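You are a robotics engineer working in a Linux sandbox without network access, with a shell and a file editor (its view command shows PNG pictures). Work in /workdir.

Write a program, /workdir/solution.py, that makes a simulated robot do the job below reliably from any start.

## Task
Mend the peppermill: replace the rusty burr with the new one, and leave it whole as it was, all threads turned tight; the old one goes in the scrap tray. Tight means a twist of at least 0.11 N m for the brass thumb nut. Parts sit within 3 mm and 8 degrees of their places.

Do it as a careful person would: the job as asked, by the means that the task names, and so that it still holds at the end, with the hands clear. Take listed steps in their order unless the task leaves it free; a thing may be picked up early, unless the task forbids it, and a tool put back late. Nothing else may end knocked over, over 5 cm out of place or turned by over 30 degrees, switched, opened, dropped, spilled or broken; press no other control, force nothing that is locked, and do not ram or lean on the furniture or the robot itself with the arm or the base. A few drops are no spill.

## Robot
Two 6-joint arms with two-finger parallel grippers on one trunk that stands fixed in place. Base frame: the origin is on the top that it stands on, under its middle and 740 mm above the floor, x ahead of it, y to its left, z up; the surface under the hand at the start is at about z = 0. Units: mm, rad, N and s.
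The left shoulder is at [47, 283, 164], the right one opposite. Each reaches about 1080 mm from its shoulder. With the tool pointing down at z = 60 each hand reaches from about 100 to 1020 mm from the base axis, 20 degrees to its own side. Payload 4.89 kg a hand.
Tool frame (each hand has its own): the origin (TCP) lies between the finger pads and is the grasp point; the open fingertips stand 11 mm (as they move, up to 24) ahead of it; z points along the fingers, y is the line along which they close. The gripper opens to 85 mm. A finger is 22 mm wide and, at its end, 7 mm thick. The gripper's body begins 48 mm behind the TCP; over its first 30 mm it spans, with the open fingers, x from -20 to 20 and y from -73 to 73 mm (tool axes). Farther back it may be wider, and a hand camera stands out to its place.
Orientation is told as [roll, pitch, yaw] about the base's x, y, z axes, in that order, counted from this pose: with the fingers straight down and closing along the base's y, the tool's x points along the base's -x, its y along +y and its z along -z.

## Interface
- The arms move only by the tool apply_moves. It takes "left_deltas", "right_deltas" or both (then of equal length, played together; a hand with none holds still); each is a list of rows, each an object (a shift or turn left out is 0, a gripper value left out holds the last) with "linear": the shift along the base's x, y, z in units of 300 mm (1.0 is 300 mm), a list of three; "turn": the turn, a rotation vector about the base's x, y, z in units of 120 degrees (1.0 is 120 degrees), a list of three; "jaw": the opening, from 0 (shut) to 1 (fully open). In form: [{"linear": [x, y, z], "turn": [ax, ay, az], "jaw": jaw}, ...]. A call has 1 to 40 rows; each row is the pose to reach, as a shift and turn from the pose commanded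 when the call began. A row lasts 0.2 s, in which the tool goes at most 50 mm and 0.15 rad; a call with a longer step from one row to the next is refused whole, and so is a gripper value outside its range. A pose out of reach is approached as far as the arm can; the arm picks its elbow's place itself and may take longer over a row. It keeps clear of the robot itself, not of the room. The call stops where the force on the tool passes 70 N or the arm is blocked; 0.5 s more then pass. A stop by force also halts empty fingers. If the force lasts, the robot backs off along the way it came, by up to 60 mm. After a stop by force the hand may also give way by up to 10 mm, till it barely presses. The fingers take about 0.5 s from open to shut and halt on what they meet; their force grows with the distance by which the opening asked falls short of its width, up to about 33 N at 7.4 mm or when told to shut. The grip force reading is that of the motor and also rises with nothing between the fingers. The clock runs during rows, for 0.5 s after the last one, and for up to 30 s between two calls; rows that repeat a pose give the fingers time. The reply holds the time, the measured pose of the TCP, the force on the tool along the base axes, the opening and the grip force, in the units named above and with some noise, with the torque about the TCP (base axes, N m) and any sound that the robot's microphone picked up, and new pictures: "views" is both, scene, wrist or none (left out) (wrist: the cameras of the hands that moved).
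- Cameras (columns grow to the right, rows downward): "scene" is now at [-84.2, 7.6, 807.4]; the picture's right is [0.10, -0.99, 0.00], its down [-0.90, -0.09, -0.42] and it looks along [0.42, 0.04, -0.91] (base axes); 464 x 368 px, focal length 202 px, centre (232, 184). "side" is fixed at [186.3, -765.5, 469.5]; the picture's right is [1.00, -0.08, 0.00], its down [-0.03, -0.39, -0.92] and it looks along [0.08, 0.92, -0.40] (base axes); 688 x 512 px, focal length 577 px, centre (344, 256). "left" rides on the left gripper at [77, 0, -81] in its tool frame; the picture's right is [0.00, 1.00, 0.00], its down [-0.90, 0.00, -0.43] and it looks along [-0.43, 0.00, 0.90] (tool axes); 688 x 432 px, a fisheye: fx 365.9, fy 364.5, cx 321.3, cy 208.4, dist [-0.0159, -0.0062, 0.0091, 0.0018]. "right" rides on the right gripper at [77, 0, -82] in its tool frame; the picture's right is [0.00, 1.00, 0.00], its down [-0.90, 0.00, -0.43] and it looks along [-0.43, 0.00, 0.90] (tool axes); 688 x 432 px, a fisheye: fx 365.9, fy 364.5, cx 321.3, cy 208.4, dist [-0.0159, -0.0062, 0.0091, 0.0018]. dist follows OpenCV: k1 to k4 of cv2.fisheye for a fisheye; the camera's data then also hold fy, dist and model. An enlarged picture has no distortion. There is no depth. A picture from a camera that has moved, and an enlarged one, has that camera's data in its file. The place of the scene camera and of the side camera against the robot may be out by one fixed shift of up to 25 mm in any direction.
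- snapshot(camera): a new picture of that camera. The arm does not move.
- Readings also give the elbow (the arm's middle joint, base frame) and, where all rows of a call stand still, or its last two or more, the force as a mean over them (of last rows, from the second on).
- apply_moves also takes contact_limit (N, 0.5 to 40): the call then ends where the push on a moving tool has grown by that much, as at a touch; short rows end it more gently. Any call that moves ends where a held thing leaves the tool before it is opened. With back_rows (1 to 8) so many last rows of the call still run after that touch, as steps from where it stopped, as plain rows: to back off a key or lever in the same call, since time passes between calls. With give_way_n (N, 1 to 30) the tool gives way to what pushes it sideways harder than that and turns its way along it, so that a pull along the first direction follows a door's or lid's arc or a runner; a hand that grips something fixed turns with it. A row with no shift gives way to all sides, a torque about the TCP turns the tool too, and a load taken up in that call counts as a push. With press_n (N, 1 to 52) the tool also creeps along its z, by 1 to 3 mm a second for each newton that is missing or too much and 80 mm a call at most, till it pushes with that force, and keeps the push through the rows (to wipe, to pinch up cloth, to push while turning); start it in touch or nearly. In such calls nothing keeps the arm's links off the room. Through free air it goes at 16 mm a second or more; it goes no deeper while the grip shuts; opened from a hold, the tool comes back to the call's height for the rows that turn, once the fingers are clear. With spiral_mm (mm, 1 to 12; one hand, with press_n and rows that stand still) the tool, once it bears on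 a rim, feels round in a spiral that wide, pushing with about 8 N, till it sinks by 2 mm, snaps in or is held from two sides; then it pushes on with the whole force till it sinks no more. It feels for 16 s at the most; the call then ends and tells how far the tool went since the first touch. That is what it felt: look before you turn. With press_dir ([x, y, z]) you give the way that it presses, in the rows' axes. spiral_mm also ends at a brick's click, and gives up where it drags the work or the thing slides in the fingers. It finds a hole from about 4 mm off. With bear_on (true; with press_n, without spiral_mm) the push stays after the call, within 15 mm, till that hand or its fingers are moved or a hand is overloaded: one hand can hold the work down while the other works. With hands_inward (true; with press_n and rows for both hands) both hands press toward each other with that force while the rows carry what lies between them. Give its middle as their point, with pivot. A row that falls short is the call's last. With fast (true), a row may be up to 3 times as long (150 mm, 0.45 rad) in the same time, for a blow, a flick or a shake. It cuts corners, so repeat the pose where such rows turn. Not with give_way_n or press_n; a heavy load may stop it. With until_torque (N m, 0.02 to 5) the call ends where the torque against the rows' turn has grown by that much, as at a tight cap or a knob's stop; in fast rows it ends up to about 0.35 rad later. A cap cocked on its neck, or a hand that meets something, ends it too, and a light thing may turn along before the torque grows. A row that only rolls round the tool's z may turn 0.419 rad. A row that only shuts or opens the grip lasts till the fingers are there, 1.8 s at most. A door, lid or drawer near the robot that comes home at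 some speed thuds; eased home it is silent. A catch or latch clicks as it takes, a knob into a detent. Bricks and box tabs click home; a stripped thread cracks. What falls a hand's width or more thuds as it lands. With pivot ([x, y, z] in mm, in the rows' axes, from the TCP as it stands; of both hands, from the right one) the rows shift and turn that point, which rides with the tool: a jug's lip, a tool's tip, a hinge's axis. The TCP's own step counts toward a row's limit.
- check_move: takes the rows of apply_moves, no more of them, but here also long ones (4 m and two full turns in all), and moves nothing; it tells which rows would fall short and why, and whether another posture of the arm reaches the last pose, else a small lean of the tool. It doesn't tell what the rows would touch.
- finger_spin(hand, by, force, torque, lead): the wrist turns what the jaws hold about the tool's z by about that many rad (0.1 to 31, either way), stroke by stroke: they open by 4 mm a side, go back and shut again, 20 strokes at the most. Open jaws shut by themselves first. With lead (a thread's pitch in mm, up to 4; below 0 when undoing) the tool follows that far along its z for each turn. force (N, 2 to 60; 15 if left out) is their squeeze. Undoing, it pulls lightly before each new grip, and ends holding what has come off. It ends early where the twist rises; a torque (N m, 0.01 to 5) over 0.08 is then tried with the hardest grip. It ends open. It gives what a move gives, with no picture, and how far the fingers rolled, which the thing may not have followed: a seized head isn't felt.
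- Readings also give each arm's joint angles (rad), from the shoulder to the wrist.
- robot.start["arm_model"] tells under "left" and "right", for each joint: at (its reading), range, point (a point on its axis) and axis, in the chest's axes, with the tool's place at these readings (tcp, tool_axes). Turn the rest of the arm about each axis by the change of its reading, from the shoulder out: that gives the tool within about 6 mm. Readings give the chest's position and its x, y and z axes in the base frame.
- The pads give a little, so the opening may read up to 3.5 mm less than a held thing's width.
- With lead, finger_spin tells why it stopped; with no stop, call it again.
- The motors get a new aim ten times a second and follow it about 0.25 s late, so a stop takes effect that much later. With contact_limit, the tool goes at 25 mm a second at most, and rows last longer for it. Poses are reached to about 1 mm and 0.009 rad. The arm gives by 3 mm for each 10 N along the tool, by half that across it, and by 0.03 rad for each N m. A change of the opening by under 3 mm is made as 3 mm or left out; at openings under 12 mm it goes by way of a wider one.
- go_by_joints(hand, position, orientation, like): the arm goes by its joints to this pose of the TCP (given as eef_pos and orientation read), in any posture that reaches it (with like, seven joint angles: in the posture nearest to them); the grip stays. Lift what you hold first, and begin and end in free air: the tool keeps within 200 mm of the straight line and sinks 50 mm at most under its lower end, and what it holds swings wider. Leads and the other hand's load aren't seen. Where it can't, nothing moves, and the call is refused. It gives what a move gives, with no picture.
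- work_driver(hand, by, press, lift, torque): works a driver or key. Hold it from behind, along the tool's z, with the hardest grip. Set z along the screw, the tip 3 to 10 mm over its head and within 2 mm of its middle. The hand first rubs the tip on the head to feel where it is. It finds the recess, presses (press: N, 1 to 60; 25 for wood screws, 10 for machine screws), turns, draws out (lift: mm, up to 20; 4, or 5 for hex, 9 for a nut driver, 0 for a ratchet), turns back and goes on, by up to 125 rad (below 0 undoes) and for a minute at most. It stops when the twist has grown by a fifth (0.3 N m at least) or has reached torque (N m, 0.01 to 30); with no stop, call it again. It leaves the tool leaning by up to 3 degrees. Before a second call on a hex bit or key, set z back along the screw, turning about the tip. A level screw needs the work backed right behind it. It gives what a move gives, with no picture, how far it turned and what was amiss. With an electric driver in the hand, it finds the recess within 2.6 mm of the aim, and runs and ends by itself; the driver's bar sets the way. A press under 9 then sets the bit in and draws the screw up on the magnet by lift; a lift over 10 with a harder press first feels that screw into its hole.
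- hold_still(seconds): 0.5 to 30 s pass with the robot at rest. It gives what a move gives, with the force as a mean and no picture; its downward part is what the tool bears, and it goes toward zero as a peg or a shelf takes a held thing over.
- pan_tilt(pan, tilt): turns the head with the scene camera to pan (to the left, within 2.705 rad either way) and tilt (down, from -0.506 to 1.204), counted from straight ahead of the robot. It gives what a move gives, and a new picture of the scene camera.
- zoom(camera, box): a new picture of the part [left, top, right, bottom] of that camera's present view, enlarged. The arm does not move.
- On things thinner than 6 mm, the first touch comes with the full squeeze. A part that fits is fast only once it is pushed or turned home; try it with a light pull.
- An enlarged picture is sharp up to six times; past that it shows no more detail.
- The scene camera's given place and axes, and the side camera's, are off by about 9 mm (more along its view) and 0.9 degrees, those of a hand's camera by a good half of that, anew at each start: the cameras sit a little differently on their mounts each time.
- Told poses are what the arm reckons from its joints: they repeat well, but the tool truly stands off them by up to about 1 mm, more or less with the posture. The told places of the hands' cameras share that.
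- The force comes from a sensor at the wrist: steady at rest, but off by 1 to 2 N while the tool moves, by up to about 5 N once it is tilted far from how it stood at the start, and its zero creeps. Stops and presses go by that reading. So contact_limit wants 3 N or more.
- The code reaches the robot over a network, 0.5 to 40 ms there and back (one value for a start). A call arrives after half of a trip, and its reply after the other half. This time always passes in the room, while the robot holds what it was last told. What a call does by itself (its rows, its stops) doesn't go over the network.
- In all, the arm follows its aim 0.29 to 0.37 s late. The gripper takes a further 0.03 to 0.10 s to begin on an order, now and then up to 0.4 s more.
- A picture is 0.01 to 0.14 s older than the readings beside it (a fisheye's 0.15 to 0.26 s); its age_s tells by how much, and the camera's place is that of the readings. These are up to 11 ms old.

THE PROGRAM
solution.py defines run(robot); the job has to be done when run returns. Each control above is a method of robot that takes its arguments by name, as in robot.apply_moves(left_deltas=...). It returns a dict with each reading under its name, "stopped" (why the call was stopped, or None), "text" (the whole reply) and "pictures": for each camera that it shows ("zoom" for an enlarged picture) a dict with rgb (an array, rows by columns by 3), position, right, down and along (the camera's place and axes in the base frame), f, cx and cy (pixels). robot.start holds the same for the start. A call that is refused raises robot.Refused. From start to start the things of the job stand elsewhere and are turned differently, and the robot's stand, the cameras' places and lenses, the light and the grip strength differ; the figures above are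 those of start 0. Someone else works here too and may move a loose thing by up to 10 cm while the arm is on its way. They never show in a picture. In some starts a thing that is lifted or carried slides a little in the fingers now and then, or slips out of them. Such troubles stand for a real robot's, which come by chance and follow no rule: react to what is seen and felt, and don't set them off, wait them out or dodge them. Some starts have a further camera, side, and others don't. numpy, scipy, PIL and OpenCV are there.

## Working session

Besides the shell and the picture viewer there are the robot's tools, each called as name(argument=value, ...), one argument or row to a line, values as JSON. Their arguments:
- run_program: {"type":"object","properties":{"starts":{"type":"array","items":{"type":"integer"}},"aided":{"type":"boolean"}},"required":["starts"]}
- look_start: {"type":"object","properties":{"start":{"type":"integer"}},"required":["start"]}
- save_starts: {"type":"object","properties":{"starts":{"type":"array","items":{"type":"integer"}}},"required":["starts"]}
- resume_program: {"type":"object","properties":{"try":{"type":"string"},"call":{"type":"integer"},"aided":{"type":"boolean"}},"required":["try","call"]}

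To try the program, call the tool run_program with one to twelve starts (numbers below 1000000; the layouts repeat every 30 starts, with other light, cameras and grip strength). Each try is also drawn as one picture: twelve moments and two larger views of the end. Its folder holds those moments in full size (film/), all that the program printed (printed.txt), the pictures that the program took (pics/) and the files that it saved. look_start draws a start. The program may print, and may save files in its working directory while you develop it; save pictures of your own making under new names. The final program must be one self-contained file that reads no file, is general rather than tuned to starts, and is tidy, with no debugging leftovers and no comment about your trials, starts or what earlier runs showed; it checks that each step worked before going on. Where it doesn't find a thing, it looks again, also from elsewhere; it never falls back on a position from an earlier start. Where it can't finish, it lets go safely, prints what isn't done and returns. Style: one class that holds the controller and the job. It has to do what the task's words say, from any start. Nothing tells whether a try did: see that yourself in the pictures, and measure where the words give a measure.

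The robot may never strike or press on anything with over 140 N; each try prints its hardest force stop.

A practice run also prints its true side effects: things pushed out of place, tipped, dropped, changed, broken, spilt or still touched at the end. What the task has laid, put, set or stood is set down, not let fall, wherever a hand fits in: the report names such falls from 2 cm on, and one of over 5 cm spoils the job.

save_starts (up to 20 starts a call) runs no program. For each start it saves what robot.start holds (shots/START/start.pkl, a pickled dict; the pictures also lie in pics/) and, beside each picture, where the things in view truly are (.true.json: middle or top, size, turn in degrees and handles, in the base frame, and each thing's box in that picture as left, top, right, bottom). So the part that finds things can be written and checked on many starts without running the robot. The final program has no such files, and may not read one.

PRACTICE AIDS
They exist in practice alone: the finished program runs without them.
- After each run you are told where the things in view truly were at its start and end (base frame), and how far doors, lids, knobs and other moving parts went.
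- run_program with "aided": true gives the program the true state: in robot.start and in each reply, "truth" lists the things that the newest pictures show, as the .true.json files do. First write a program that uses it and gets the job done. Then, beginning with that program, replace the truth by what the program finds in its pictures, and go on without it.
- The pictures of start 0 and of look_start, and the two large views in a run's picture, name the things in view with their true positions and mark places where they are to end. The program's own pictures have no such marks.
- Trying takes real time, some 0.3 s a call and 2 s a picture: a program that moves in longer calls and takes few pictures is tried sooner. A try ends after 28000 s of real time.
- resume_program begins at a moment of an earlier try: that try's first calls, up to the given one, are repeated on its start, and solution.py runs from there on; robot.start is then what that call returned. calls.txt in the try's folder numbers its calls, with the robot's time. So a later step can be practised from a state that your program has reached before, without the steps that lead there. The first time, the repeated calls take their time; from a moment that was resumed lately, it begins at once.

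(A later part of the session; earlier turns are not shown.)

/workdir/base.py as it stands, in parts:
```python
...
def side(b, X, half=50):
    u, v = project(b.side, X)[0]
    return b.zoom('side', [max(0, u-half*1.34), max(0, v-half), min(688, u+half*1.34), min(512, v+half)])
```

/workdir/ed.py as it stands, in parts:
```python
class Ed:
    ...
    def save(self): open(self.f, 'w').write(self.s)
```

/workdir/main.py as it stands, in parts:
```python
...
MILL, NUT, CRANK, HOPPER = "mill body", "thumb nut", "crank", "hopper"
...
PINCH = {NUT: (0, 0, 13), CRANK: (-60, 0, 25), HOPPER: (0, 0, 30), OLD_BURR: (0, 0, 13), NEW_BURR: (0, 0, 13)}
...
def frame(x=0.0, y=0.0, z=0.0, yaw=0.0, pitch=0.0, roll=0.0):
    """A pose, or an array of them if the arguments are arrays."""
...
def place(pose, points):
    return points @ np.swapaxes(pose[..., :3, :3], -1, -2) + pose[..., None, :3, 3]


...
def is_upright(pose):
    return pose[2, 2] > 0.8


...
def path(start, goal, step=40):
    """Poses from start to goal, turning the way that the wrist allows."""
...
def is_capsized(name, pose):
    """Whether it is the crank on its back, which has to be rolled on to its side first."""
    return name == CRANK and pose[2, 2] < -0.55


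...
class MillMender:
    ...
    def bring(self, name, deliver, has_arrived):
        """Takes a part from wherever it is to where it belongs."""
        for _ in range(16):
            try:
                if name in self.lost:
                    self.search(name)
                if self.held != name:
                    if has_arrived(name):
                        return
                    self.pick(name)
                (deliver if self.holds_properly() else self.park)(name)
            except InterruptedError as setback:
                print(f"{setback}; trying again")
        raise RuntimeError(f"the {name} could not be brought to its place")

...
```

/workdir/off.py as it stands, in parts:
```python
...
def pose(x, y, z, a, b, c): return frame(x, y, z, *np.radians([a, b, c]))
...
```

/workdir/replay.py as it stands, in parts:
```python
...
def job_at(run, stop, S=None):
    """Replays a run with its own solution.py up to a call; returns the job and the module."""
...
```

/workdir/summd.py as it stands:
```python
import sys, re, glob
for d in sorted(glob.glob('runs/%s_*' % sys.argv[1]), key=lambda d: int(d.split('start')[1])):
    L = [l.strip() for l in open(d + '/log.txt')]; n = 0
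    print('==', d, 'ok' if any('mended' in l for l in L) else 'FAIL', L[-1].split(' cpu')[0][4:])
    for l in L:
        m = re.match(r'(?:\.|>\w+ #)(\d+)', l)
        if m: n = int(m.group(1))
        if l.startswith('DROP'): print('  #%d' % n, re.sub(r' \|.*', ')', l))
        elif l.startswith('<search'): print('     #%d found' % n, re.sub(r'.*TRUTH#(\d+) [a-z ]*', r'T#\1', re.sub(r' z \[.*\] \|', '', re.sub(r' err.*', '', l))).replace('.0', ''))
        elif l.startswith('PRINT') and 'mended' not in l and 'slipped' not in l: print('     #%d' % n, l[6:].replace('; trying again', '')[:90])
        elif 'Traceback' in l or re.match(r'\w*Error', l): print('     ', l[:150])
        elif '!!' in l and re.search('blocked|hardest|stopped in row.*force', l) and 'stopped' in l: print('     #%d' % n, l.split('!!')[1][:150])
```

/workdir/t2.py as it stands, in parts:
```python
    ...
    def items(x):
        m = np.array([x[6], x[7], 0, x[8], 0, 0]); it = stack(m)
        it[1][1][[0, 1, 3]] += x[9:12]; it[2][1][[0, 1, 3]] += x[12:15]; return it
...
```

```bash
cd /workdir && python3 summd.py 035 2>&1 | cut -c1-200 | head -150; cat debug.py | head -120
```

```text
== runs/035_start61 ok calls 656 clock 1075.7
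  #92 DROP thumb nut tilt (290.0 179.6 219.9)
     #101 found T#103[304, 176] yaw 71 tilt 90 est (294.3 177.9 12.4 | -18.9 90 -0.3)
     #132 found T#134[302, -71] yaw 45 tilt 180 est (301.2 -71.5 19 | 84.3 -0.1 180)
     #169 found T#171[319, -77] yaw 15 tilt 90 est (315.2 -68.3 12.5 | -75 89.9 0.1)
     #194 found T#196[382, -64] yaw -143 tilt 180 est (380.6 -64.7 19 | 22.3 -0.2 180)
     #229 found T#231[312, -78] yaw -165 tilt 90 est (309.1 -69.4 12.5 | -75.4 89.9 -0)
     #264 found T#266[311, -80] yaw 74 tilt 0 est (310.3 -80.2 -0 | 147.4 -0 0)
  #306 DROP hopper tilt (279.5 10.1 140.8)
     #316 found T#318[268, 20] yaw -31 tilt 83 est (286.9 5.5 25 | 143.1 82.3 0)
     #339 found T#341[273, 32] yaw 37 tilt 83 est (292 16.7 25.1 | 143 82.3 -0)
     #377 found T#379[201, 122] yaw 85 tilt 0 est (200.2 120.9 -0.4 | -94.9 -0 -0)
== runs/035_start63 ok calls 480 clock 718.7
     #211 the hopper is not where it was
     #222 found T#224[239, 69] yaw -121 tilt 0 est (239.4 69 -0.1 | -121.7 0 0)
  #241 DROP hopper tilt (239.7 69.0 127.2)
     #250 found T#252[244, 77] yaw -122 tilt 83 est (231.9 57.4 25.3 | 58.1 83.2 -0)
     #282 found T#284[463, -230] yaw -163 tilt 0 est (463.2 -230.7 0.2 | 16.6 -0 -0)
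== runs/035_start66 ok calls 781 clock 1307.7
  #89 DROP thumb nut plain (260.6 40.9 219.3)
     #98 found T#100[261, 19] yaw -22 tilt 0 est (261.3 18.4 0 | 109.9 0 0)
  #111 DROP crank plain (420.3 -99.2 219.9)
     #120 found T#122[389, -42] yaw -54 tilt 164 est (369.9 -16 15.4 | 125.9 15.3 180)
     #156 found T#158[473, -178] yaw 80 tilt 164 est (467 -212.2 15.7 | -100.4 15.1 -180)
     #190 found T#192[457, -173] yaw 104 tilt 164 est (464.9 -206.3 15.3 | -76.7 15.5 -180)
     #227 found T#229[470, -177] yaw 82 tilt 164 est (464.1 -211.6 15.6 | -99.1 15.1 -180)
     #265 found T#267[465, -177] yaw 84 tilt 164 est (460.9 -211.3 15.6 | -96.5 15.2 -180)
     #300 found T#302[459, -173] yaw 94 tilt 164 est (460.3 -207.3 15.7 | -86.9 15.1 180)
     #334 found T#336[465, -177] yaw 89 tilt 164 est (464.5 -211.6 15.6 | -91.8 15.2 -180)
     #370 found T#372[456, -181] yaw 97 tilt 164 est (460.4 -214.8 15.8 | -83.6 15 -180)
     #410 found T#412[459, -172] yaw 91 tilt 164 est (458.7 -206.7 15.7 | -89.5 15.1 -180)
     #449 found T#451[448, -178] yaw 97 tilt 90 est (436.5 -210.9 9.7 | -83.2 0 -89.7)
     #486 found T#488[472, -179] yaw 109 tilt 0 est (481.9 -209.3 -0.1 | -71.4 0 0)
== runs/035_start70 FAIL calls 654 clock 1190.8
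  #117 DROP crank tilt (162.3 42.5 220.1)
     #126 found T#128[39, 105] yaw 21 tilt 164 est (7.5 93.5 15.3 | -159 15.5 180)
     #165 found T#167[380, -404] yaw 54 tilt 164 est (359.8 -430.9 15.1 | -126.5 15.6 -180)
     #199 found T#201[381, -405] yaw 57 tilt 164 est (362.5 -432.6 15.2 | -123.8 15.5 -180)
     #233 found T#235[379, -404] yaw 56 tilt 164 est (361 -431.1 15 | -124.4 15.7 180)
     #271 found T#273[379, -403] yaw 52 tilt 164 est (358.5 -429.1 15 | -128.5 15.6 -180)
     #305 found T#307[383, -407] yaw 53 tilt 164 est (362.8 -433.5 15 | -127.7 15.6 -180)
     #339 found T#341[381, -404] yaw 51 tilt 164 est (359.7 -430.2 14.9 | -129.9 15.8 -180)
     #378 found T#380[378, -407] yaw 52 tilt 164 est (357.8 -433.9 14.8 | -128 15.8 -180)
     #412 found T#414[383, -406] yaw 51 tilt 164 est (362.2 -431.8 15.1 | -129.2 15.6 -180)
     #446 found T#448[385, -412] yaw 45 tilt 164 est (360.9 -435.2 14.9 | -134.7 15.7 -180)
     #480 found T#482[380, -404] yaw 53 tilt 164 est (359.6 -430.4 15 | -127.8 15.6 180)
     #520 found T#522[379, -404] yaw 64 tilt 164 est (363.9 -434.2 15.2 | -117.2 15.5 -180)
     #559 found T#561[381, -405] yaw 53 tilt 164 est (360.6 -431 15.1 | -128 15.6 180)
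     #593 found T#595[385, -410] yaw 47 tilt 164 est (362 -434.5 14.8 | -133.1 15.8 -180)
     #628 found T#630[381, -405] yaw 55 tilt 164 est (361.9 -432 15.1 | -125.9 15.6 -180)
     #651 Stopped: the crank could not be brought to its place. Not done: take off the crank, take o
== runs/035_start74 ok calls 423 clock 682.7
  #107 DROP crank tilt (235.7 164.0 219.6)
     #116 found T#118[257, 211] yaw -45 tilt 70 est (224.9 223 10 | 135.1 -5.7 69.6)
     #151 found T#153[490, -359] yaw 87 tilt 0 est (488 -389.7 -0.1 | -93.1 0 0)
  #198 DROP rusty burr tilt (315.4 304.3 279.4)
     #207 found T#209[316, 304] yaw -103 tilt 0 est (315.7 304.3 4 | 75.8 -0 -0)
== runs/035_start79 ok calls 628 clock 897.5
  #182 DROP rusty burr tilt (230.0 255.2 279.5)
     #212 found T#214[133, 313] yaw -120 tilt 90 est (121.1 319.7 19.6 | -30.6 89.9 0.1)
     #303 found T#305[35, -77] yaw -132 tilt 180 est (35 -76.7 48.2 | -59.5 0 180)
     #342 found T#344[477, -401] yaw 72 tilt 83 est (500.9 -406.9 25 | 164.3 82.6 0)
     #367 found T#369[361, -358] yaw -150 tilt 83 est (371.8 -379.8 25.2 | 115.5 82.7 0)
     #400 found T#402[472, -401] yaw -74 tilt 0 est (471.5 -400.3 0.1 | -74.6 -0 0)


# ---- development harness (not part of the final program) ----
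import pickle as _pickle, time as _time, traceback as _tb, builtins as _b
_LOG = None
_NAMES = {MILL: 'peppermill body', NUT: 'brass thumb nut', CRANK: 'mill crank', HOPPER: 'brass hopper', OLD_BURR: 'rusty burr',
          NEW_BURR: 'new burr', SCRAP: 'scrap tray', SPARES: 'blue spares tray', LEAFLET: 'peppermill leaflet'}
_depth = [0]
def _log(*a):
    _LOG.write('  ' * _depth[0] + ' '.join(str(x) for x in a) + '\n'); _LOG.flush()
def print(*a):
    _log('PRINT', *a); _b.print(*a)
def _p(T):
    e = np.degrees(Rotation.from_matrix(T[:3, :3]).as_euler('ZYX'))
    return '(%.1f %.1f %.1f | %.1f %.1f %.1f)' % (*T[:3, 3], *e)
def _f(x):
    if isinstance(x, np.ndarray) and x.shape == (4, 4): return _p(x)
    if isinstance(x, np.ndarray): return str(np.round(x, 2).tolist()) if x.size < 16 else 'arr%s' % (x.shape,)
    if isinstance(x, dict): return 'pic#%s' % x.get('call') if 'image' in x else '{%d}' % len(x)
    if isinstance(x, (list, tuple)): return '[' + ', '.join(_f(y) for y in x[:4]) + (', ..' if len(x) > 4 else '') + ']'
    if isinstance(x, (float, np.floating)): return '%.3f' % x
    if callable(x): return x.__name__
    return str(x)
class _Rec:
    def __init__(self, robot):
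        self._r = robot; self.start = robot.start; self.Refused = robot.Refused; self.n = 0; self.truth = {}
        self._out = [] if type(robot).__name__ != 'Replay' else None
        self._keep('start', {}, robot.start)
    def _keep(self, name, kw, r):
        for t in r.get('truth') or []: self.truth[t['name']] = dict(t, call=self.n)
        if self._out is not None:
            r2 = {k: v for k, v in r.items() if not k.startswith(('chest', 'head')) and (name == 'start' or not k.startswith('left'))}
            r2['pictures'] = {k: {a: b for a, b in p.items() if a != 'rgb'} for k, p in (r.get('pictures') or {}).items() if k in ('right', 'zoom')}
            if name != 'check_move': r2['text'] = 'head pan' + r['text'].split('head pan')[-1][:400]
            self._out.append((name, {k: v for k, v in kw.items() if 'deltas' not in k}, r2))
    def __getattr__(self, name):
        def call(**kw):
            r = getattr(self._r, name)(**kw); self.n += 1; self._keep(name, kw, r)
            if name in ('apply_moves', 'hold_still'):
                extra = [e for e in r['text'].split('head pan')[-1].split('\n')[1:] if 'changed by as much' not in e and 'stops so far' not in e and e.strip()]
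                opts = {k: v for k, v in kw.items() if 'deltas' not in k}
                if extra or (opts and name != 'hold_still') or any('jaw' in row for row in kw.get('right_deltas', [])):
                    _log('.%d t%.0f' % (self.n, r['clock']), opts or '', r['right_eef_pos'], r['right_orientation'], 'F', r['right_wrist_force'], 'Mz', r['right_moment'][2], 'gap', r['right_finger_gap'], '!!' if extra else '', ' '.join(extra)[:230])
            if name == 'check_move' and 'every row' not in r['text']: _log('.%d check' % self.n, len(kw['right_deltas']), r['text'][:260].replace('\n', ' '))
            return r
        return call
def _truth(self, name):
    t = self.robot.truth.get(_NAMES.get(name))
    if not t or name not in self.things: return ''
    c = np.array(t.get('centre', t.get('top')), float)
    pose = self.hand @ self.grip if self.held == name else self.things[name]
    mine = place(pose, np.array([[-30. if name == CRANK else 0, 0, 0]]))[0]
    return 'TRUTH#%d %s %s yaw %s tilt %s z %s | est %s err %s' % (t['call'], name, c[:2].tolist(), t.get('yaw'), t.get('tilt'), t.get('foot_top_z'), _p(pose), np.round(mine[:2] - c[:2], 1).tolist())
def _wrapm(m):
    f = getattr(MillMender, m)
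    quiet = m in ('match', 'is_part', 'choose', 'adjust', 'sweep')
    def g(self, *a, **k):
        if not quiet:
            _log('>%s #%d' % (m, self.robot.n), *[_f(x) for x in a], *['%s=%s' % (x, _f(y)) for x, y in k.items()]); _depth[0] += 1
        t0 = _time.process_time()
        try:
            r = f(self, *a, **k)
        except Exception as e:
            if not quiet: _depth[0] -= 1
            _log('<%s RAISED %r' % (m, e)); raise
        if not quiet: _depth[0] -= 1
        name = a[0] if a and isinstance(a[0], str) else MILL if m in ('see_mill', 'calibrate', 'find_mill') else self.held if m == 'measure_grip' else NUT if m == 'measure_nut' else LEAFLET if m == 'find_leaflet' else None
        if m == 'match': _log('match', _f(a[0]), a[1], _f(r))
        elif m == 'adjust':
            if len(a[0]) > 1: _log('adjust', np.round(r[0], 3).tolist(), _f(r[1]))
        elif m == 'is_part':
            face = place(a[2], (FACE if is_upright(a[2]) else FOOT)[a[0]][:, :3]); c = np.median(sample(a[1]['image'], self.project(a[1], face)) - self.table_colour, axis=0)
            _log('is_part', a[0], r, 'q %.2f' % a[3], 'col %.2f' % self.colour_matches(a[0], a[1], face).mean(), 'rg %.2f bg %.2f g %.2f' % (c[0] - c[1], c[2] - c[1], c[1]))
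        elif m == 'sweep':
            if len(a[1]) > 1: _log('sweep', np.round(r[0][0], 2).tolist(), '%.2f' % r[1])
        elif m == 'choose': _log('choose', _f(r))
        else:
            extra = _truth(self, name) if m in ('see_mill', 'calibrate', 'find_mill', 'measure_grip', 'locate', 'measure_nut', 'find_tray', 'find_leaflet', 'search') else ''
            if m == 'measure_grip': extra = 'grip ' + _p(self.grip) + ' ' + extra
            if m == 'calibrate': extra = 'mount ' + _p(self.mount) + ' ' + extra
            if r is not None or extra: _log('<%s' % m, _f(r), 'cpu %.1f' % (_time.process_time() - t0), extra)
        return r
    g.__name__ = m
    setattr(MillMender, m, g)
for _m in ('get_ready survey find_tray find_leaflet find_mill calibrate see_mill see_on_shaft see_resting measure_grip scan search plan_grasp locate pick '
           'close_on let_go set_down park scrap fit bring grip_nut measure_nut nut_comes_off unscrew torque_up run_down tighten withdraw match is_part choose adjust sweep '
           'find_fallen stand_up check_end crank_is_straight straighten_crank').split():
    if hasattr(MillMender, _m): _wrapm(_m)
_note = MillMender.note
MillMender.note = lambda self, picture: dict(_note(self, picture), call=self.robot.n)


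def run(robot, log='log.txt', hook=None):
    global _LOG
    _LOG = open(log, 'w'); _depth[0] = 0
    rec = _Rec(robot)
    job = MillMender(rec)
    if hook: hook(job)
    try:
        job.run()
    except Exception:
        _log(_tb.format_exc()); _b.print(_tb.format_exc()[-600:])
    _log('END calls', rec.n, 'clock', job.state['clock'], 'cpu', _time.process_time())
    if rec._out is not None:
        import lzma
        open('rec.pkl', 'wb').write(lzma.compress(_pickle.dumps(rec._out)))
    return job
```

```bash
cd /workdir && ls && cat replay.py && cat lg.sh && ./lg.sh 035_start70 165 202 220
```

```text
aided.py
aided2.py
aided3.py
base.py
debug.py
dims.pkl
draw.py
ds.py
e1.py
e10.py
e11.py
e12.py
e13.py
e2.py
e3.py
e4.py
e5.py
e6.py
e7.py
e8.py
e9.py
ed.py
fit.py
lg.sh
main.py
mk.sh
model.py
mont.py
off.py
pic.py
pics
replay.py
runs
shots
slips.py
solution.py
start0
summ.py
summd.py
t1.py
t2.py
t3.py
t4.py
t5.py
t6.py
t7.py
tab.py
v
x2.py
x_drop.py
x_tip.py
x_torque.py
import pickle, glob, cv2, numpy as np, sys
class Diverged(BaseException): pass
class Refused(Exception): pass
def records(run):
    d = run if run.startswith('runs') else 'runs/' + run
    import lzma
    out = pickle.loads(lzma.decompress(open(d + '/rec.pkl', 'rb').read()))
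    fs = sorted([f for f in glob.glob(d + '/pics/*.png') if ('_right' in f or '_zoom' in f) and '/000_' not in f], key=lambda f: int(f.split('/')[-1].split('_')[0]))
    for name, kw, r in out:
        for k, p in r['pictures'].items():
            if name == 'start': p['rgb'] = cv2.imread(d + '/pics/000_right.png')[:, :, ::-1].copy()
            elif fs: p['file'] = fs.pop(0)
    return out
def loaded(p):
    return dict(p, rgb=cv2.imread(p['file'])[:, :, ::-1].copy()) if 'file' in p else p
class Replay:
    replay = True; Refused = Refused
    def __init__(self, run, stop=None):
        self.recs = records(run); self.start = self.recs[0][2]; self.i = 0; self.stop = stop
    def __getattr__(self, name):
        def call(**kw):
            self.i += 1
            if self.i >= len(self.recs) or self.recs[self.i][0] != name or (self.stop and self.i > self.stop): raise Diverged(self.i, name)
            r = dict(self.recs[self.i][2]); r['pictures'] = {k: loaded(p) for k, p in r['pictures'].items()}
            return r
        return call
def job_at(run, stop, S=None):
    """Replays a run with its own solution.py up to a call; returns the job and the module."""
    import importlib.util
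    if S is None:
        spec = importlib.util.spec_from_file_location('sol', 'runs/%s/solution.py' % run); S = importlib.util.module_from_spec(spec); spec.loader.exec_module(S)
    box = []
    try: S.run(Replay(run, stop), log='/tmp/replay.txt', hook=box.append)
    except Diverged as e: print('replay ended', e)
    return box[0], S
if __name__ == '__main__':
    recs = records(sys.argv[1])
    for i in map(int, sys.argv[2:]):
        n, kw, r = recs[i]
        print(i, n, {k: (len(v) if isinstance(v, list) else v) for k, v in kw.items()}, [p.get('file') for p in r['pictures'].values()], r['text'][:900] if n == 'check_move' else '')
#!/bin/sh
# lg.sh run first_call last_call [width]: condensed log
python3 - "$@" <<'PY'
import sys, re
run, a, b = sys.argv[1], int(sys.argv[2]), int(sys.argv[3]); w = int(sys.argv[4]) if len(sys.argv) > 4 else 190
n = 0; last = ''
for l in open('/workdir/runs/%s/log.txt' % run):
    l = l.strip()
    m = re.match(r'(?:\.|>\w+ #)(\d+)', l)
    if m: n = int(m.group(1))
    if not a <= n <= b: continue
    if re.match(r'>(see_on|see_mill|see_rest|close_on|let_go|plan_gr|locate|measure_grip|park|nut_comes)|<see_on_shaft True|<see_resting \(|<grip_nut \[|choose|<see_mill pic|sweep', l): continue
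    if ' check ' in l:
        if ' check ' in last: continue
    last = l
    l = re.sub(r'cpu [0-9.]+ ', '', l); l = re.sub(r'TRUTH#\d+ [a-z ]*', 'T', l); l = l.replace("{'contact_limit': ", '{c').replace(', ', ' ').replace('-0.0 ', '0 ').replace('0.0 ', '0 ') if False else re.sub(r'TRUTH#\d+ [a-z ]*', 'T', l).replace("{'contact_limit': ", '{c').replace(', ', ' ')
    l = re.sub(r'(?<![\d.])-?0\.0(?!\d)', '0', l); l = re.sub(r'(\d)\.0(?!\d)', r'\1', l)
    if l.startswith('<locate ('): l = '<locate ' + l.split(') ', 1)[1]
    print(l[:w])
PY
.165 t298 {c6} [376 -407.1 120.1] [-0.005 0 -0.365] F [0.2 0 0.6] Mz 0.03 gap 85.1
match pic#167 crank [(359.9 -430.9 15.1 | -126.4 15.6 -180) 0.794]
match pic#167 crank [(359.8 -430.7 0 | -131.8 0 0) 0.448]
match pic#167 crank [(363.1 -433.8 10 | -136.6 -5.7 69.7) 0.466]
match pic#167 crank [(366.3 -435.2 9.8 | -133.5 0 89.8) 0.411]
match pic#167 crank [(353.5 -425.9 10 | -124.5 -5.7 -69.7) 0.414]
match pic#167 crank [(360.8 -431.5 0 | -130.3 0 0) 0.483]
match pic#167 crank [(359.9 -431 15 | -126.4 15.7 180) 0.781]
match pic#167 crank [(353.4 -426.1 10.1 | -123.5 -5.7 -69.9) 0.397]
match pic#167 crank [(354.1 -424.3 9.9 | -133.8 0 -90.2) 0.334]
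match pic#167 crank [(363.2 -433.7 10.1 | -136.2 -5.7 69.8) 0.460]
match pic#167 crank [(401.4 -383.9 0 | 48.8 0 0) 0.372]
match pic#167 crank [(408.5 -377.8 15.3 | 41.6 15.4 -180) 0.362]
match pic#167 crank [(362.8 -431 9.9 | -123.1 0 90.1) 0.295]
match pic#167 crank [(359.8 -430.9 15.1 | -126.5 15.6 -180) 0.804]
match pic#167 crank [(365.2 -436.3 9.7 | -132.1 0 89.8) 0.423]
match pic#167 crank [(361.7 -430.5 0 | -132 0 0) 0.470]
match pic#167 crank [(355.2 -427.3 15.2 | -118.6 15.5 180) 0.337]
match pic#167 crank [(353.7 -426.1 10.1 | -125.2 -5.7 -69.8) 0.400]
match pic#167 crank [(362.9 -431 9.8 | -122.7 0 90) 0.318]
match pic#167 crank [(354.4 -423.5 9.8 | -134.5 0 -89.9) 0.335]
is_part crank True q 0.80 col 1.00 rg -0.20 bg 0.27 g -0.26
<scan True cpu 11.5
<search None T[380 -404] yaw 54 tilt 164 z [-17 34] | est (359.8 -430.9 15.1 | -126.5 15.6 -180) err [-3 -3.7]
>pick #167 crank
<plan_grasp (0 0 27 | 0 0 0) cpu 0
.169 t303  [376 -407.1 120.1] [-0.005 0 -0.365] F [-0.1 0.1 1] Mz 0.03 gap 37.1
.171 t312 {c6} [398.1 -378.7 70] [0.004 0 0.937] F [0.4 0.3 0.9] Mz 0 gap 37.1
match pic#173 crank [(360 -431.2 14.9 | -125.5 15.8 180) 0.782]
is_part crank True q 0.78 col 1.00 rg -0.20 bg 0.28 g -0.64
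<locate T[380 -404] yaw 54 tilt 164 z [-17 34] | est (360 -431.2 14.9 | -125.5 15.8 180) err [-3.3 -3.7]
.175 t317 {c6} [397.6 -378.2 27.3] [0.004 0 0.958] F [-0.3 0 1.2] Mz 0.01 gap 37.1
match pic#177 crank [(360 -431.3 14.8 | -125.5 15.8 180) 0.870]
is_part crank True q 0.87 col 1.00 rg -0.19 bg 0.28 g -0.64
<locate T[380 -404] yaw 54 tilt 164 z [-17 34] | est (360 -431.3 14.8 | -125.5 15.8 180) err [-3.3 -3.8]
.178 t319  [397.6 -378.2 27.5] [0.004 -0.002 0.958] F [-0.4 0.4 1.1] Mz -0.02 gap 21.6
>set_down #179 [(405.3 -448.5 15.8 | -84.3 8.2 122) (371.1 -446.2 15.8 | -147.3 8.2 122) (415.8 -401.8 15.8 | 12.1 8.2 122) (446.4 -447.5 15.8 | -81.8 8.2 122) ..]
.182 t330 {c6} [423.9 -406.3 72.7] [0.998 -0.007 0.804] F [-2.2 -1.9 2.2] Mz -0.43 gap 21.6
match pic#184 crank [(369.6 -443.8 63.5 | -147.3 9.1 121.9) 0.863]
<measure_grip True grip (-64.7 -0.3 -15.8 | -179.8 15.9 -179.8) T[391 -418] yaw 33 tilt 122 z [39 85] | est (369.6 -443.8 63.5 | -147.3 9.1 121.9) err [3.5 -9.8]
.185 t334 {c6} [425.9 -408.3 32.3] [1 0.005 0.804] F [-1.7 -2.3 2.3] Mz -0.43 gap 21.6
.186 t335 {c3} [425.7 -408 28.3] [1 0.005 0.804] F [-2.1 -2.2 3] Mz -0.46 gap 21.6
.188 t337  [425.4 -407.8 36.2] [0.998 0.005 0.804] F [-1.9 -2.6 2.3] Mz -0.47 gap 36.8
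>search #189 crank
.190 t340  [451.1 -432.8 58.8] [0.998 0.005 0.804] F [-1.9 -1.7 2.2] Mz -0.38 gap 85.1
>scan #190 crank [371.01 -445.36] 0.550
match pic#196 crank [(362.3 -432.6 15.2 | -122.9 15.4 -180) 0.861]
match pic#196 crank [(362.3 -432.6 15.2 | -122.9 15.4 -180) 0.861]
match pic#196 crank [(362.9 -432.6 0 | -125.1 0 0) 0.558]
match pic#196 crank [(362.9 -432.6 0 | -125.2 0 0) 0.542]
match pic#196 crank [(366.9 -435.9 10.1 | -126.5 -5.7 69.9) 0.360]
match pic#196 crank [(366.4 -434.8 9.8 | -126.9 0 90) 0.377]
match pic#196 crank [(355.6 -427.2 9.7 | -123.9 0 -89.8) 0.386]
match pic#196 crank [(397.6 -382.6 0 | 55.5 0 0) 0.406]
match pic#196 crank [(357.3 -428.7 10 | -127.2 -5.7 -69.8) 0.371]
match pic#196 crank [(401.2 -378.1 15.1 | 52 15.6 -180) 0.414]
match pic#196 crank [(368.3 -436.6 10 | -126.7 -5.7 69.7) 0.466]
match pic#196 crank [(354.9 -428.6 10.1 | -113.7 -5.7 -69.9) 0.213]
match pic#196 crank [(356.8 -429.6 10 | -127 -5.7 -69.6) 0.402]
match pic#196 crank [(402.2 -378.8 15.3 | 51 15.4 -180) 0.477]
match pic#196 crank [(371.4 -438 9.9 | -125.8 0 90.2) 0.362]
match pic#196 crank [(366.7 -433.9 9.8 | -118.6 0 89.9) 0.267]
match pic#196 crank [(366.4 -434.8 9.8 | -127.1 0 89.9) 0.411]
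match pic#196 crank [(362.4 -432.5 15.4 | -126.2 15.3 -180) 0.402]
match pic#196 crank [(397.6 -382.6 0 | 55.4 0 0) 0.398]
match pic#196 crank [(356 -428 9.8 | -119.4 0 -89.9) 0.305]
is_part crank True q 0.86 col 1.00 rg -0.19 bg 0.27 g -0.38
.199 t361 {c6} [378.2 -408.1 119.7] [0 -0.003 -0.374] F [0.5 0.2 0.2] Mz -0.01 gap 85.1
match pic#201 crank [(362.5 -432.6 15.2 | -123.8 15.5 -180) 0.821]
match pic#201 crank [(362.6 -432.6 15.2 | -123.7 15.5 180) 0.811]
match pic#201 crank [(363.5 -433.2 0 | -127.7 0 0) 0.490]
match pic#201 crank [(363.5 -433.2 0 | -127.7 0 0) 0.490]
match pic#201 crank [(366.2 -435.1 10 | -133.6 -5.7 69.8) 0.438]
match pic#201 crank [(369.3 -436.5 9.8 | -129.4 0 90) 0.459]
match pic#201 crank [(358.6 -430 9.9 | -126.7 0 -90) 0.349]
match pic#201 crank [(401.9 -384.7 0 | 50 0 0) 0.399]
match pic#201 crank [(356.5 -428.6 10.2 | -133.2 -5.7 -70.2) 0.397]
match pic#201 crank [(401.3 -386.3 15.1 | 44.1 15.6 180) 0.350]
match pic#201 crank [(366 -435.2 10 | -134.9 -5.7 69.8) 0.473]
match pic#201 crank [(356.2 -428.5 10.1 | -118.8 -5.7 -69.9) 0.341]
match pic#201 crank [(356 -427.9 10 | -121.7 -5.7 -69.8) 0.403]
match pic#201 crank [(407.7 -377.4 15.4 | 45 15.3 -180) 0.383]
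match pic#201 crank [(369.7 -435.9 9.8 | -129.4 0 89.9) 0.437]
match pic#201 crank [(365.5 -432.6 9.8 | -120.5 0 90) 0.267]
match pic#201 crank [(369.7 -436.2 9.7 | -125.5 0 89.9) 0.367]
match pic#201 crank [(362.6 -432.4 15.4 | -126.4 15.3 -180) 0.491]
match pic#201 crank [(401.9 -384.7 0 | 50 0 0) 0.418]
match pic#201 crank [(351.3 -423.6 9.8 | -122.9 0 -90) 0.297]
is_part crank True q 0.82 col 1.00 rg -0.20 bg 0.28 g -0.36
<scan True cpu 10.2
<search None T[381 -405] yaw 57 tilt 164 z [-17 34] | est (362.5 -432.6 15.2 | -123.8 15.5 -180) err [-2.4 -3.6]
>pick #201 crank
<plan_grasp (0 0 27 | 0 0 0) cpu 0
```

```bash
cd /workdir && cp main.py v/main_v5.py && cat ed.py && python3 - <<'E'
from ed import Ed
rep = Ed()
rep('''def is_capsized(name, pose):
    """Whether it is the crank on its back, which has to be rolled on to its side first."""
    return name == CRANK and pose[2, 2] < -0.55


def righting(name, grip):
    """The lean of the hand that brings a part in this grip nearer to upright."""
    if is_capsized(name, grip):
        return frame(roll=1.0)
''', '''def righting(name, grip):
    """The lean of the hand that brings a part in this grip nearer to upright.

    A crank on its back is too long to be turned end over end, so it is rolled on to its side.
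    """
    if name == CRANK and grip[2, 2] < 0 and abs(grip[1, 1]) > 0.7:
        return frame(roll=1.1)
''')
rep("if not is_upright(pose) and not is_capsized(name, pose):", "if not is_upright(pose):")
rep.save()
E
grep -n capsized main.py
cat > mkres.py <<'E'
"""mkres.py run call 'code': solution.py that resumes with the job's state at that call."""
import sys, pickle, base64, lzma
from replay import job_at
run, call, code = sys.argv[1], int(sys.argv[2]), sys.argv[3]
import os
cache = '/tmp/state_%s_%d.pkl' % (run, call)
if not os.path.exists(cache):
    job, S = job_at(run, call)
    st = {k: getattr(job, k) for k in 'aim camera_on_hand mount table_colour things lost held grip held_width'.split()}
    st['lens'] = {k: v for k, v in job.lens.items() if k not in ('image',)}
    st['overview'] = []
    pickle.dump(st, open(cache, 'wb'))
blob = base64.b64encode(open(cache, 'rb').read()).decode()
open('solution.py', 'w').write(open('main.py').read() + open('debug.py').read() + '''

import base64 as _b64
class Resumed(MillMender):
    def __init__(self, robot):
        self.robot = robot; self.state = robot.hold_still(seconds=0.5)
        self.__dict__.update(_pickle.loads(_b64.b64decode(%r))); self.aim = self.hand
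    def run(self):
        %s
MillMender = Resumed
''' % (blob, code))
E
./lg.sh 035_start70 150 162 150 | grep -v match; python3 mkres.py 035_start70 190 'self.bring(CRANK, self.park, self.is_parked); self.withdraw()'
```

```text
class Ed:
    def __init__(self, f='main.py'): self.f = f; self.s = open(f).read()
    def __call__(self, a, b, n=1):
        assert self.s.count(a) == n, (self.s.count(a), a)
        self.s = self.s.replace(a, b)
    def between(self, a, b, new):
        assert self.s.count(a) == 1, (self.s.count(a), a)
        i = self.s.index(a); j = self.s.index(b, i + 1)
        self.s = self.s[:i] + new + self.s[j:]
    def save(self): open(self.f, 'w').write(self.s)
.151 t269 {c6} [422.7 -408.2 30.5] [1.003 -0.01 0.785] F [-2 -1.7 2.5] Mz -0.37 gap 21.6
.152 t270 {c3} [422.7 -408.2 28.3] [1.003 -0.009 0.785] F [-2.6 -1.5 3.6] Mz -0.41 gap 21.6
.154 t272  [423 -408.1 36.3] [1.003 -0.01 0.785] F [-2.3 -2.2 2.8] Mz -0.46 gap 36.8
>search #155 crank
.156 t275  [447.1 -433.2 58.8] [1.001 -0.011 0.785] F [-2.6 -1.8 2.5] Mz -0.44 gap 85.1
>scan #156 crank [371.05 -447.05] 0.550
is_part crank True q 0.83 col 1.00 rg -0.19 bg 0.27 g -0.56
the crank slipped out of the fingers; trying again
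replay ended (191, 'apply_moves')
```

resume_program(
  try="035_start70",
  call=190,
  aided=true,
)

```text
start 70: the program ran to its end; ended at 1445 s after 585 calls; force stops 0; side effects: none; picture: runs/036_start70/film.png
truly, at the start (base frame, mm): peppermill body middle [268.0, -164.0, 69.0], turned -27.0 degrees; new burr middle [234.0, -333.0, 19.0], turned -103.0 degrees; brass hopper middle [268.0, -164.0, 89.0], turned -27.0 degrees; mill crank middle [295.0, -178.0, 130.0], turned -27.0 degrees; brass thumb nut middle [268.0, -164.0, 137.0], turned -27.0 degrees; rusty burr middle [268.0, -164.0, 79.0], turned -27.0 degrees; mill scrap top [166.0, 167.0, 4.0], turned -72.0 degrees; peppermill leaflet middle [477.0, -104.0, 133.0], turned -89.0 degrees
truly, at the end (base frame, mm): peppermill body middle [267.0, -165.0, 69.0], turned -26.0 degrees; new burr middle [234.0, -333.0, 19.0], turned -103.0 degrees; brass hopper middle [268.0, -165.0, 89.0], turned -26.0 degrees; mill crank middle [380.0, -405.0, 8.0], turned 55.0 degrees; brass thumb nut middle [290.0, 0.0, 10.0], turned 62.0 degrees; rusty burr middle [268.0, -165.0, 79.0], turned -26.0 degrees; mill scrap top [166.0, 167.0, 4.0], turned -72.0 degrees; blue spares tray middle [234.0, -333.0, 6.0], turned -103.0 degrees; peppermill leaflet middle [477.0, -104.0, 133.0], turned -89.0 degrees
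the hand was stopped on its way down; trying again
Traceback (most recent call last):
  File "solution.py", line 1394, in run
    job.run()
    ~~~~~~~^^
  File "solution.py", line 1410, in run
    self.bring(CRANK, self.park, self.is_parked); self.withdraw()
    ~~~~~~~~~~^^^^^^^^^^^^^^^^^^^^^^^^^^^^^^^^^^
  File "solution.py", line 1356, in g
    r = f(self, *a, **k)
  File "solution.py", line 1134, in bring
    raise RuntimeError(f"the {name} could not be brought to its place")
RuntimeError: the crank could not be brought to its place
```

```bash
cd /workdir && ./lg.sh 036_start70 0 85 210 | grep -v '^match\|is_part'
```

```text
>bring #1 crank park is_parked
>search #1 crank
.2 t341  [451.2 -432.8 58.7] [0.998 0.006 0.804] F [-1.8 -1.9 2.2] Mz -0.4 gap 85.1
>scan #2 crank [371.01 -445.36] 0.550
.11 t362 {c6} [378.7 -407.7 120.4] [0.002 -0.003 -0.37] F [0.5 0.2 0.3] Mz 0 gap 85.1
<scan True cpu 9.9
<search None T[381 -405] yaw 57 tilt 164 z [-17 34] | est (362.6 -432.4 15.5 | -123.8 15.3 -180) err [-2.3 -3.3]
>pick #13 crank
.14 check 10 right hand would fall short: row 10 (row 10: the arm would meet the robot's body; short by 5 mm and 0 rad; no clear posture reaches the last pose from here; it does with the tool turned by [0.105 0
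<plan_grasp (0 0 27 | 0 0 0) cpu 0.1
.16 t367  [378.8 -407.7 120.6] [0.002 -0.005 -0.37] F [0.3 0.4 0.4] Mz 0 gap 36.5
.18 t377 {c6} [398.2 -379.1 70] [0 0.004 0.983] F [0.6 0.2 0.8] Mz 0.02 gap 36.5
<locate T[381 -405] yaw 57 tilt 164 z [-17 34] | est (362.8 -432.8 15.4 | -122.6 15.3 180) err [-2.6 -3.4]
.22 t382 {c6} [397.7 -378.3 27.7] [0 0.003 1] F [0.3 0.2 0.6] Mz 0.01 gap 36.5
<locate T[381 -405] yaw 57 tilt 164 z [-17 34] | est (362.7 -432.8 15.4 | -122.7 15.4 180) err [-2.7 -3.4]
.25 t384  [397.7 -378.3 27.9] [0 0.002 1] F [0.4 -0.1 0.8] Mz 0 gap 21.6
>set_down #26 [(405.8 -448.3 15 | -84.7 7 116.1) (371 -446.7 15 | -147.7 7 116.1) (415.5 -401.3 15 | 11.7 7 116.1) (447 -447.2 15 | -82.2 7 116.1) ..]
.29 t395 {c6} [423.8 -407.6 70.9] [1.1 0 0.808] F [-2.2 -2.1 2.2] Mz -0.48 gap 21.6
<measure_grip True grip (-64.3 0.1 -12.3 | -180 14.1 -180) T[390 -418] yaw 32 tilt 116 z [41 84] | est (371.5 -446.6 65.5 | -146.3 6.4 116.4) err [6.3 -12]
.32 t399 {c6} [423.9 -409.6 29.4] [1.101 -0.014 0.782] F [-2 -1.8 2.9] Mz -0.42 gap 21.6
.33 t400 {c3} [424.5 -409.6 27.8] [1.1 -0.014 0.782] F [-2.5 -1.6 2.4] Mz -0.5 gap 21.6
.35 t402  [424.2 -409.8 39.6] [1.101 -0.014 0.782] F [-2.3 -2 2.7] Mz -0.47 gap 36.8
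>search #36 crank
.37 t405  [450.2 -436.6 58.9] [1.101 -0.014 0.782] F [-2.7 -2.4 2.4] Mz -0.56 gap 85.1
>scan #37 crank [370.93 -447.22] 0.550
.46 t428 {c6} [378.3 -411.9 119.9] [0.001 0 -0.387] F [-0.3 0.5 0.6] Mz -0.01 gap 85.1
<scan True cpu 12.6
<search None T[383 -411] yaw 45 tilt 164 z [-17 34] | est (359.1 -435.2 14.6 | -135 15.9 -180) err [-3.5 -3.8]
>pick #48 crank
.49 check 11 right hand would fall short: row 11 (row 11: the arm would meet the robot's body; short by 50 mm and 0 rad; no clear posture reaches the last pose from here; it does with the tool turned by [0.14 0
<plan_grasp (0 0 27 | 0 0 0) cpu 0.1
.51 t434  [378.3 -411.9 120] [0.001 -0.002 -0.387] F [-0.4 0.1 0.7] Mz -0.01 gap 37.6
.53 t443 {c6} [404.4 -389.1 69.8] [0 -0.004 0.784] F [-0.1 0.9 0.5] Mz 0 gap 37.6
<locate T[383 -411] yaw 45 tilt 164 z [-17 34] | est (358.9 -435.3 14.5 | -134.8 16 -180) err [-3.8 -3.8]
.57 t448 {c6} [404 -388.8 27.1] [0 -0.004 0.784] F [-0.5 -0.1 0.6] Mz 0.02 gap 37.6
<locate T[383 -411] yaw 45 tilt 164 z [-17 34] | est (358.7 -435 14.7 | -134.8 15.9 -180) err [-4 -3.5]
.65 t455  [403.9 -388.6 27] [0 -0.004 0.784] F [0.3 0.8 0.4] Mz 0.01 gap 21.6
>set_down #66 [(405.8 -448.3 15.1 | -84.8 7.2 116.1) (371 -446.7 15.1 | -147.8 7.2 116.1) (415.6 -401.3 15.1 | 11.7 7.2 116.1) (447 -447.3 15.1 | -82.2 7.2 116.1) ..]
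.69 t466 {c6} [423.3 -407.1 70.7] [1.102 0 0.803] F [-2.7 -2.6 3.3] Mz -0.56 gap 21.6
<measure_grip True grip (-65 -1.2 -11.7 | -178.9 17.2 -180) T[390 -419] yaw 32 tilt 116 z [40 84] | est (371.1 -446.9 64.5 | -149 8.6 115.6) err [6.5 -12.7]
.72 t470 {c6} [421.9 -405.4 27.8] [1.099 0.024 0.82] F [-1.9 -2 5.6] Mz -0.44 gap 21.6
.73 t471 {c3} [422.1 -405.5 27.8] [1.099 0.024 0.82] F [-2.5 -1.8 3.4] Mz -0.52 gap 21.6
.75 t473  [421.7 -405.1 40.2] [1.099 0.024 0.82] F [-2.3 -2.1 2.5] Mz -0.5 gap 36.8
>search #76 crank
.77 t475  [449.8 -430.4 59.4] [1.099 0.024 0.82] F [-2.4 -2.2 2.6] Mz -0.51 gap 84.8
>scan #77 crank [370.03 -445.94] 0.550
```

```bash
cd /workdir && cp v/main_v5.py main.py && python3 - <<'E'
from ed import Ed
rep = Ed()
rep('''def is_capsized(name, pose):
    """Whether it is the crank on its back, which has to be rolled on to its side first."""
    return name == CRANK and pose[2, 2] < -0.55


''', '')
rep('''def footing(name, pose):''', '''def is_capsized(name, pose):
    """Whether it is the crank on its back, which has to be taken by its arm and rolled on to its side."""
    return name == CRANK and pose[2, 2] < -0.55


def footing(name, pose):''')
rep("x, y, _ = place(pose, np.array(PINCH[name]))[0]", "x, y, _ = place(pose, np.array((-28, 0, 8) if is_capsized(name, pose) else PINCH[name]))[0]")
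rep.save()
E
python3 mkres.py 035_start70 190 'self.bring(CRANK, self.park, self.is_parked); self.withdraw()'; sed -i 's/for _ in range(16):/for _ in range(6):/' solution.py
```

```text
(no output)
```

resume_program(
  try="035_start70",
  call=190,
  aided=true,
)

```text
start 70: the program ran to its end; ended at 605 s after 127 calls; force stops 0; side effects: none; picture: runs/037_start70/film.png
truly, at the start (base frame, mm): peppermill body middle [268.0, -164.0, 69.0], turned -27.0 degrees; new burr middle [234.0, -333.0, 19.0], turned -103.0 degrees; brass hopper middle [268.0, -164.0, 89.0], turned -27.0 degrees; mill crank middle [295.0, -178.0, 130.0], turned -27.0 degrees; brass thumb nut middle [268.0, -164.0, 137.0], turned -27.0 degrees; rusty burr middle [268.0, -164.0, 79.0], turned -27.0 degrees; mill scrap top [166.0, 167.0, 4.0], turned -72.0 degrees; peppermill leaflet middle [477.0, -104.0, 133.0], turned -89.0 degrees
truly, at the end (base frame, mm): peppermill body middle [267.0, -165.0, 69.0], turned -26.0 degrees; new burr middle [234.0, -333.0, 19.0], turned -103.0 degrees; brass hopper middle [268.0, -165.0, 89.0], turned -26.0 degrees; mill crank middle [397.0, -421.0, 15.0], turned -68.0 degrees; brass thumb nut middle [290.0, 0.0, 10.0], turned 62.0 degrees; rusty burr middle [268.0, -165.0, 79.0], turned -26.0 degrees; mill scrap top [166.0, 167.0, 4.0], turned -72.0 degrees; blue spares tray middle [234.0, -333.0, 6.0], turned -103.0 degrees; peppermill leaflet middle [477.0, -104.0, 133.0], turned -89.0 degrees
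```

```bash
cd /workdir && ./lg.sh 037_start70 0 130 190 | grep -v '^match\|is_part\|<scan\|>scan'
```

```text
>bring #1 crank park is_parked
>search #1 crank
.2 t341  [451.2 -432.8 58.7] [0.998 0.006 0.804] F [-1.8 -1.9 2.2] Mz -0.4 gap 85.1
.11 t370 {c6} [378.5 -407.9 120.8] [0.002 0 -0.368] F [0.4 0.3 1] Mz -0.01 gap 85.1
<search None T[381 -405] yaw 57 tilt 164 z [-17 34] | est (362.7 -432.2 15.3 | -123.8 15.3 -180) err [-2.2 -3.2]
>pick #13 crank
<plan_grasp (0 0 27 | 0 0 0) cpu 0
.15 t376  [378.5 -407.9 120.8] [0.002 -0.002 -0.368] F [0 0.1 0.6] Mz 0 gap 36.5
.17 t385 {c6} [378.9 -407.9 70] [-0.002 -0.003 0.978] F [0.1 0.2 0.4] Mz -0.01 gap 36.5
<locate T[381 -405] yaw 57 tilt 164 z [-17 34] | est (362.8 -432.8 15.4 | -122.7 15.1 180) err [-2.6 -3.5]
.21 t390 {c6} [378.1 -408.4 27.7] [-0.002 -0.004 1.002] F [-0.4 0.3 0.9] Mz 0 gap 36.5
<locate T[381 -405] yaw 57 tilt 164 z [-17 34] | est (362.5 -432.8 15.3 | -123.2 15.2 -180) err [-2.6 -3.6]
.24 t392 {c4} [378.1 -408.4 27.8] [-0.002 -0.004 0.993] F [-0.5 0.2 1.1] Mz 0.01 gap 36.5
.25 t393  [378.1 -408.3 27.8] [-0.002 -0.004 0.993] F [-0.3 0.3 0.8] Mz 0.03 gap 12
>set_down #26 [(405.6 -448.2 15.7 | -83.6 8 121.7) (371.4 -446.5 15.7 | -146.6 8 121.7) (415.5 -401.5 15.7 | 12.8 8 121.7) (446.8 -447.2 15.7 | -81.1 8 121.7) ..]
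.29 t404 {c6} [399 -432.5 73] [1 -0.003 0.805] F [-2.8 -2 2.2] Mz -0.49 gap 12
<measure_grip True grip (-29.5 -0.2 -12.1 | -179.8 15.8 179.9) T[391 -418] yaw 33 tilt 121 z [39 85] | est (371.4 -446.7 66.2 | -147.2 8.8 121.5) err [5.3 -12.7]
.32 t409 {c6} [399.5 -432.2 30.8] [1.002 0.009 0.813] F [-2.6 -2 2] Mz -0.47 gap 12
.33 t410 {c3} [399.3 -432.3 24.4] [1.002 0.009 0.813] F [-2.2 -1.7 3.5] Mz -0.44 gap 12
.35 t412  [399.3 -432.1 36.6] [1.002 0.009 0.813] F [-2 -2.4 1.4] Mz -0.47 gap 37.6
>search #36 crank
.37 t415  [424.4 -456.2 58.9] [1.002 0.01 0.813] F [-2.5 -1.8 1.8] Mz -0.44 gap 85.1
.46 t441 {c6} [388.9 -419.1 120.1] [0 0.003 -0.398] F [0.2 -0.1 0.5] Mz 0 gap 85.1
<search None T[393 -417] yaw 46 tilt 164 z [-17 34] | est (369.5 -441.2 15.1 | -133.9 15.5 -180) err [-3.4 -3.4]
>pick #48 crank
<plan_grasp (0 0 27 | 0 0 0) cpu 0
.50 t447  [388.8 -419.1 120.2] [0 0.003 -0.398] F [-0.1 0.1 0.5] Mz -0.01 gap 37.6
.52 t457 {c6} [389.3 -420.3 69.9] [-0.002 0.003 0.803] F [0 -0.1 0.5] Mz -0.01 gap 37.6
<locate T[393 -417] yaw 46 tilt 164 z [-17 34] | est (369.8 -441.4 15.3 | -133.4 15.3 -180) err [-3.3 -3.4]
.56 t461 {c6} [389.8 -420 27] [-0.004 0.003 0.812] F [0.4 0.2 0.6] Mz -0.01 gap 37.6
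<locate T[393 -417] yaw 46 tilt 164 z [-17 34] | est (369.9 -441.4 15.2 | -133.8 15.3 -180) err [-3.1 -3.5]
.59 t464  [389.7 -420 27] [-0.004 0.003 0.812] F [0.4 0.4 0.7] Mz 0 gap 12
>set_down #60 [(405.4 -448.4 15.7 | -84.2 8 121.6) (371.2 -446.3 15.7 | -147.2 8 121.6) (415.7 -401.7 15.7 | 12.3 8 121.6) (446.5 -447.4 15.7 | -81.6 8 121.6) ..]
.63 t474 {c6} [398.2 -432 71.9] [1 0.003 0.806] F [-1.9 -2.3 2] Mz -0.43 gap 12
<measure_grip True grip (-29 -0.2 -13.4 | -179.7 16.8 179.8) T[390 -418] yaw 32 tilt 121 z [39 85] | est (370.2 -445.2 64.6 | -147.9 9.1 121.3) err [5.3 -11.4]
.66 t479 {c6} [398.4 -432.4 30.2] [0.995 0.021 0.815] F [-3 -2.2 2.7] Mz -0.51 gap 12
.67 t480 {c3} [398.3 -432.3 24.4] [0.995 0.021 0.815] F [-2.1 -2.1 3.4] Mz -0.45 gap 12
.69 t482  [398.6 -432.4 36.8] [1 0.028 0.815] F [-2.2 -1.7 2.2] Mz -0.43 gap 37.6
>search #70 crank
.71 t485  [424.5 -455.9 59.4] [1 0.028 0.815] F [-2.7 -2.2 2] Mz -0.51 gap 85.1
.80 t514 {c6} [355.9 -398.5 119.7] [0.002 0.005 -0.372] F [0.1 0.7 0.6] Mz 0.01 gap 85.1
<search None T[369 -402] yaw 64 tilt 90 z [-1 22] | est (342.4 -423.3 9.7 | -116.1 0 -89.7) err [-13.4 5.7]
>pick #82 crank
<plan_grasp (11.8 0 28.5 | 0 40.1 0) cpu 0.1
.84 t521  [356 -398.5 119.8] [0.002 0.005 -0.372] F [0.2 0.4 0.6] Mz 0.01 gap 36.5
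.86 t530 {c6} [402.5 -386.3 58.1] [0.004 0.705 -0.454] F [-2 -0.7 0.2] Mz -0.19 gap 36.5
<locate T[369 -402] yaw 64 tilt 90 z [-1 22] | est (342.4 -423.3 9.7 | -116.2 0 -89.7) err [-13.4 5.6]
.90 t535 {c6} [402.5 -385.9 28.6] [0.004 0.705 -0.454] F [-1.8 -1.1 1.3] Mz -0.22 gap 36.5
<locate T[369 -402] yaw 64 tilt 90 z [-1 22] | est (342 -423.3 9.8 | -115.3 0 -89.9) err [-14.1 5.8]
.98 t542 {c4} [401.5 -385.1 28.6] [0.003 0.705 -0.445] F [-1.5 -0.8 1.2] Mz -0.16 gap 36.5
.99 t543  [401.5 -385.2 28.6] [0.005 0.705 -0.445] F [-1.8 -1.1 1] Mz -0.2 gap 21.1
>set_down #100 [(374.8 -443.5 3.3 | -112.7 -0.4 -20.8) (360.4 -414.1 3.3 | 178.5 -0.4 -20.8) (406 -443.1 3.3 | -44 -0.4 -20.8) (382.9 -391.9 3.3 | 115.5 -0.4 -20.8) ..]
.101 check 8 right hand would fall short: row 7 8 (row 7: the arm would meet the robot's body; short by 11 mm and 0 rad; no clear posture reaches the last pose from here; it does with the to
.107 t558 {c6} [413.2 -445 95.1] [0.005 -0.496 -2.695] F [-0.9 0.5 -0.7] Mz 0.06 gap 21.1
<measure_grip True grip (-15.2 -60.5 -39.6 | -88.7 -0.4 -49.8) T[393 -422] yaw -64 tilt 22 z [50 87] | est (382.2 -393 52.9 | 116.7 -0.7 -21.5) err [2.7 2.2]
.110 t562 {c6} [413.5 -444.6 54.3] [0.014 -0.499 -2.718] F [-1 0.4 -0.4] Mz 0.07 gap 21.1
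.111 t564 {c3} [413.6 -444.8 45.1] [0.012 -0.499 -2.718] F [-0.7 0.2 -0.1] Mz 0.06 gap 21.1
.112 t565  [413.6 -444.8 45.1] [0.014 -0.499 -2.718] F [-0.5 0.4 0.2] Mz 0.06 gap 36.8
>search #113 crank
.114 t567  [431.6 -435.4 82.5] [0.014 -0.499 -2.718] F [-1.5 0.2 -0.6] Mz 0.07 gap 85.1
.123 t596 {c6} [393.6 -422 120.6] [0.004 -0.002 -0.398] F [0.1 0 1.2] Mz 0 gap 85.1
<search None T[397 -421] yaw -68 tilt 0 z [0 30] | est (385.4 -392.1 0 | 112 0 0) err [-0.4 1.1]
>withdraw #125
.126 t603  [393.7 -422 120.8] [0.004 -0.004 -0.398] F [-0.3 0.3 1.1] Mz 0 gap 85.1
END calls 127 clock 604.6 cpu 80.736791758
```

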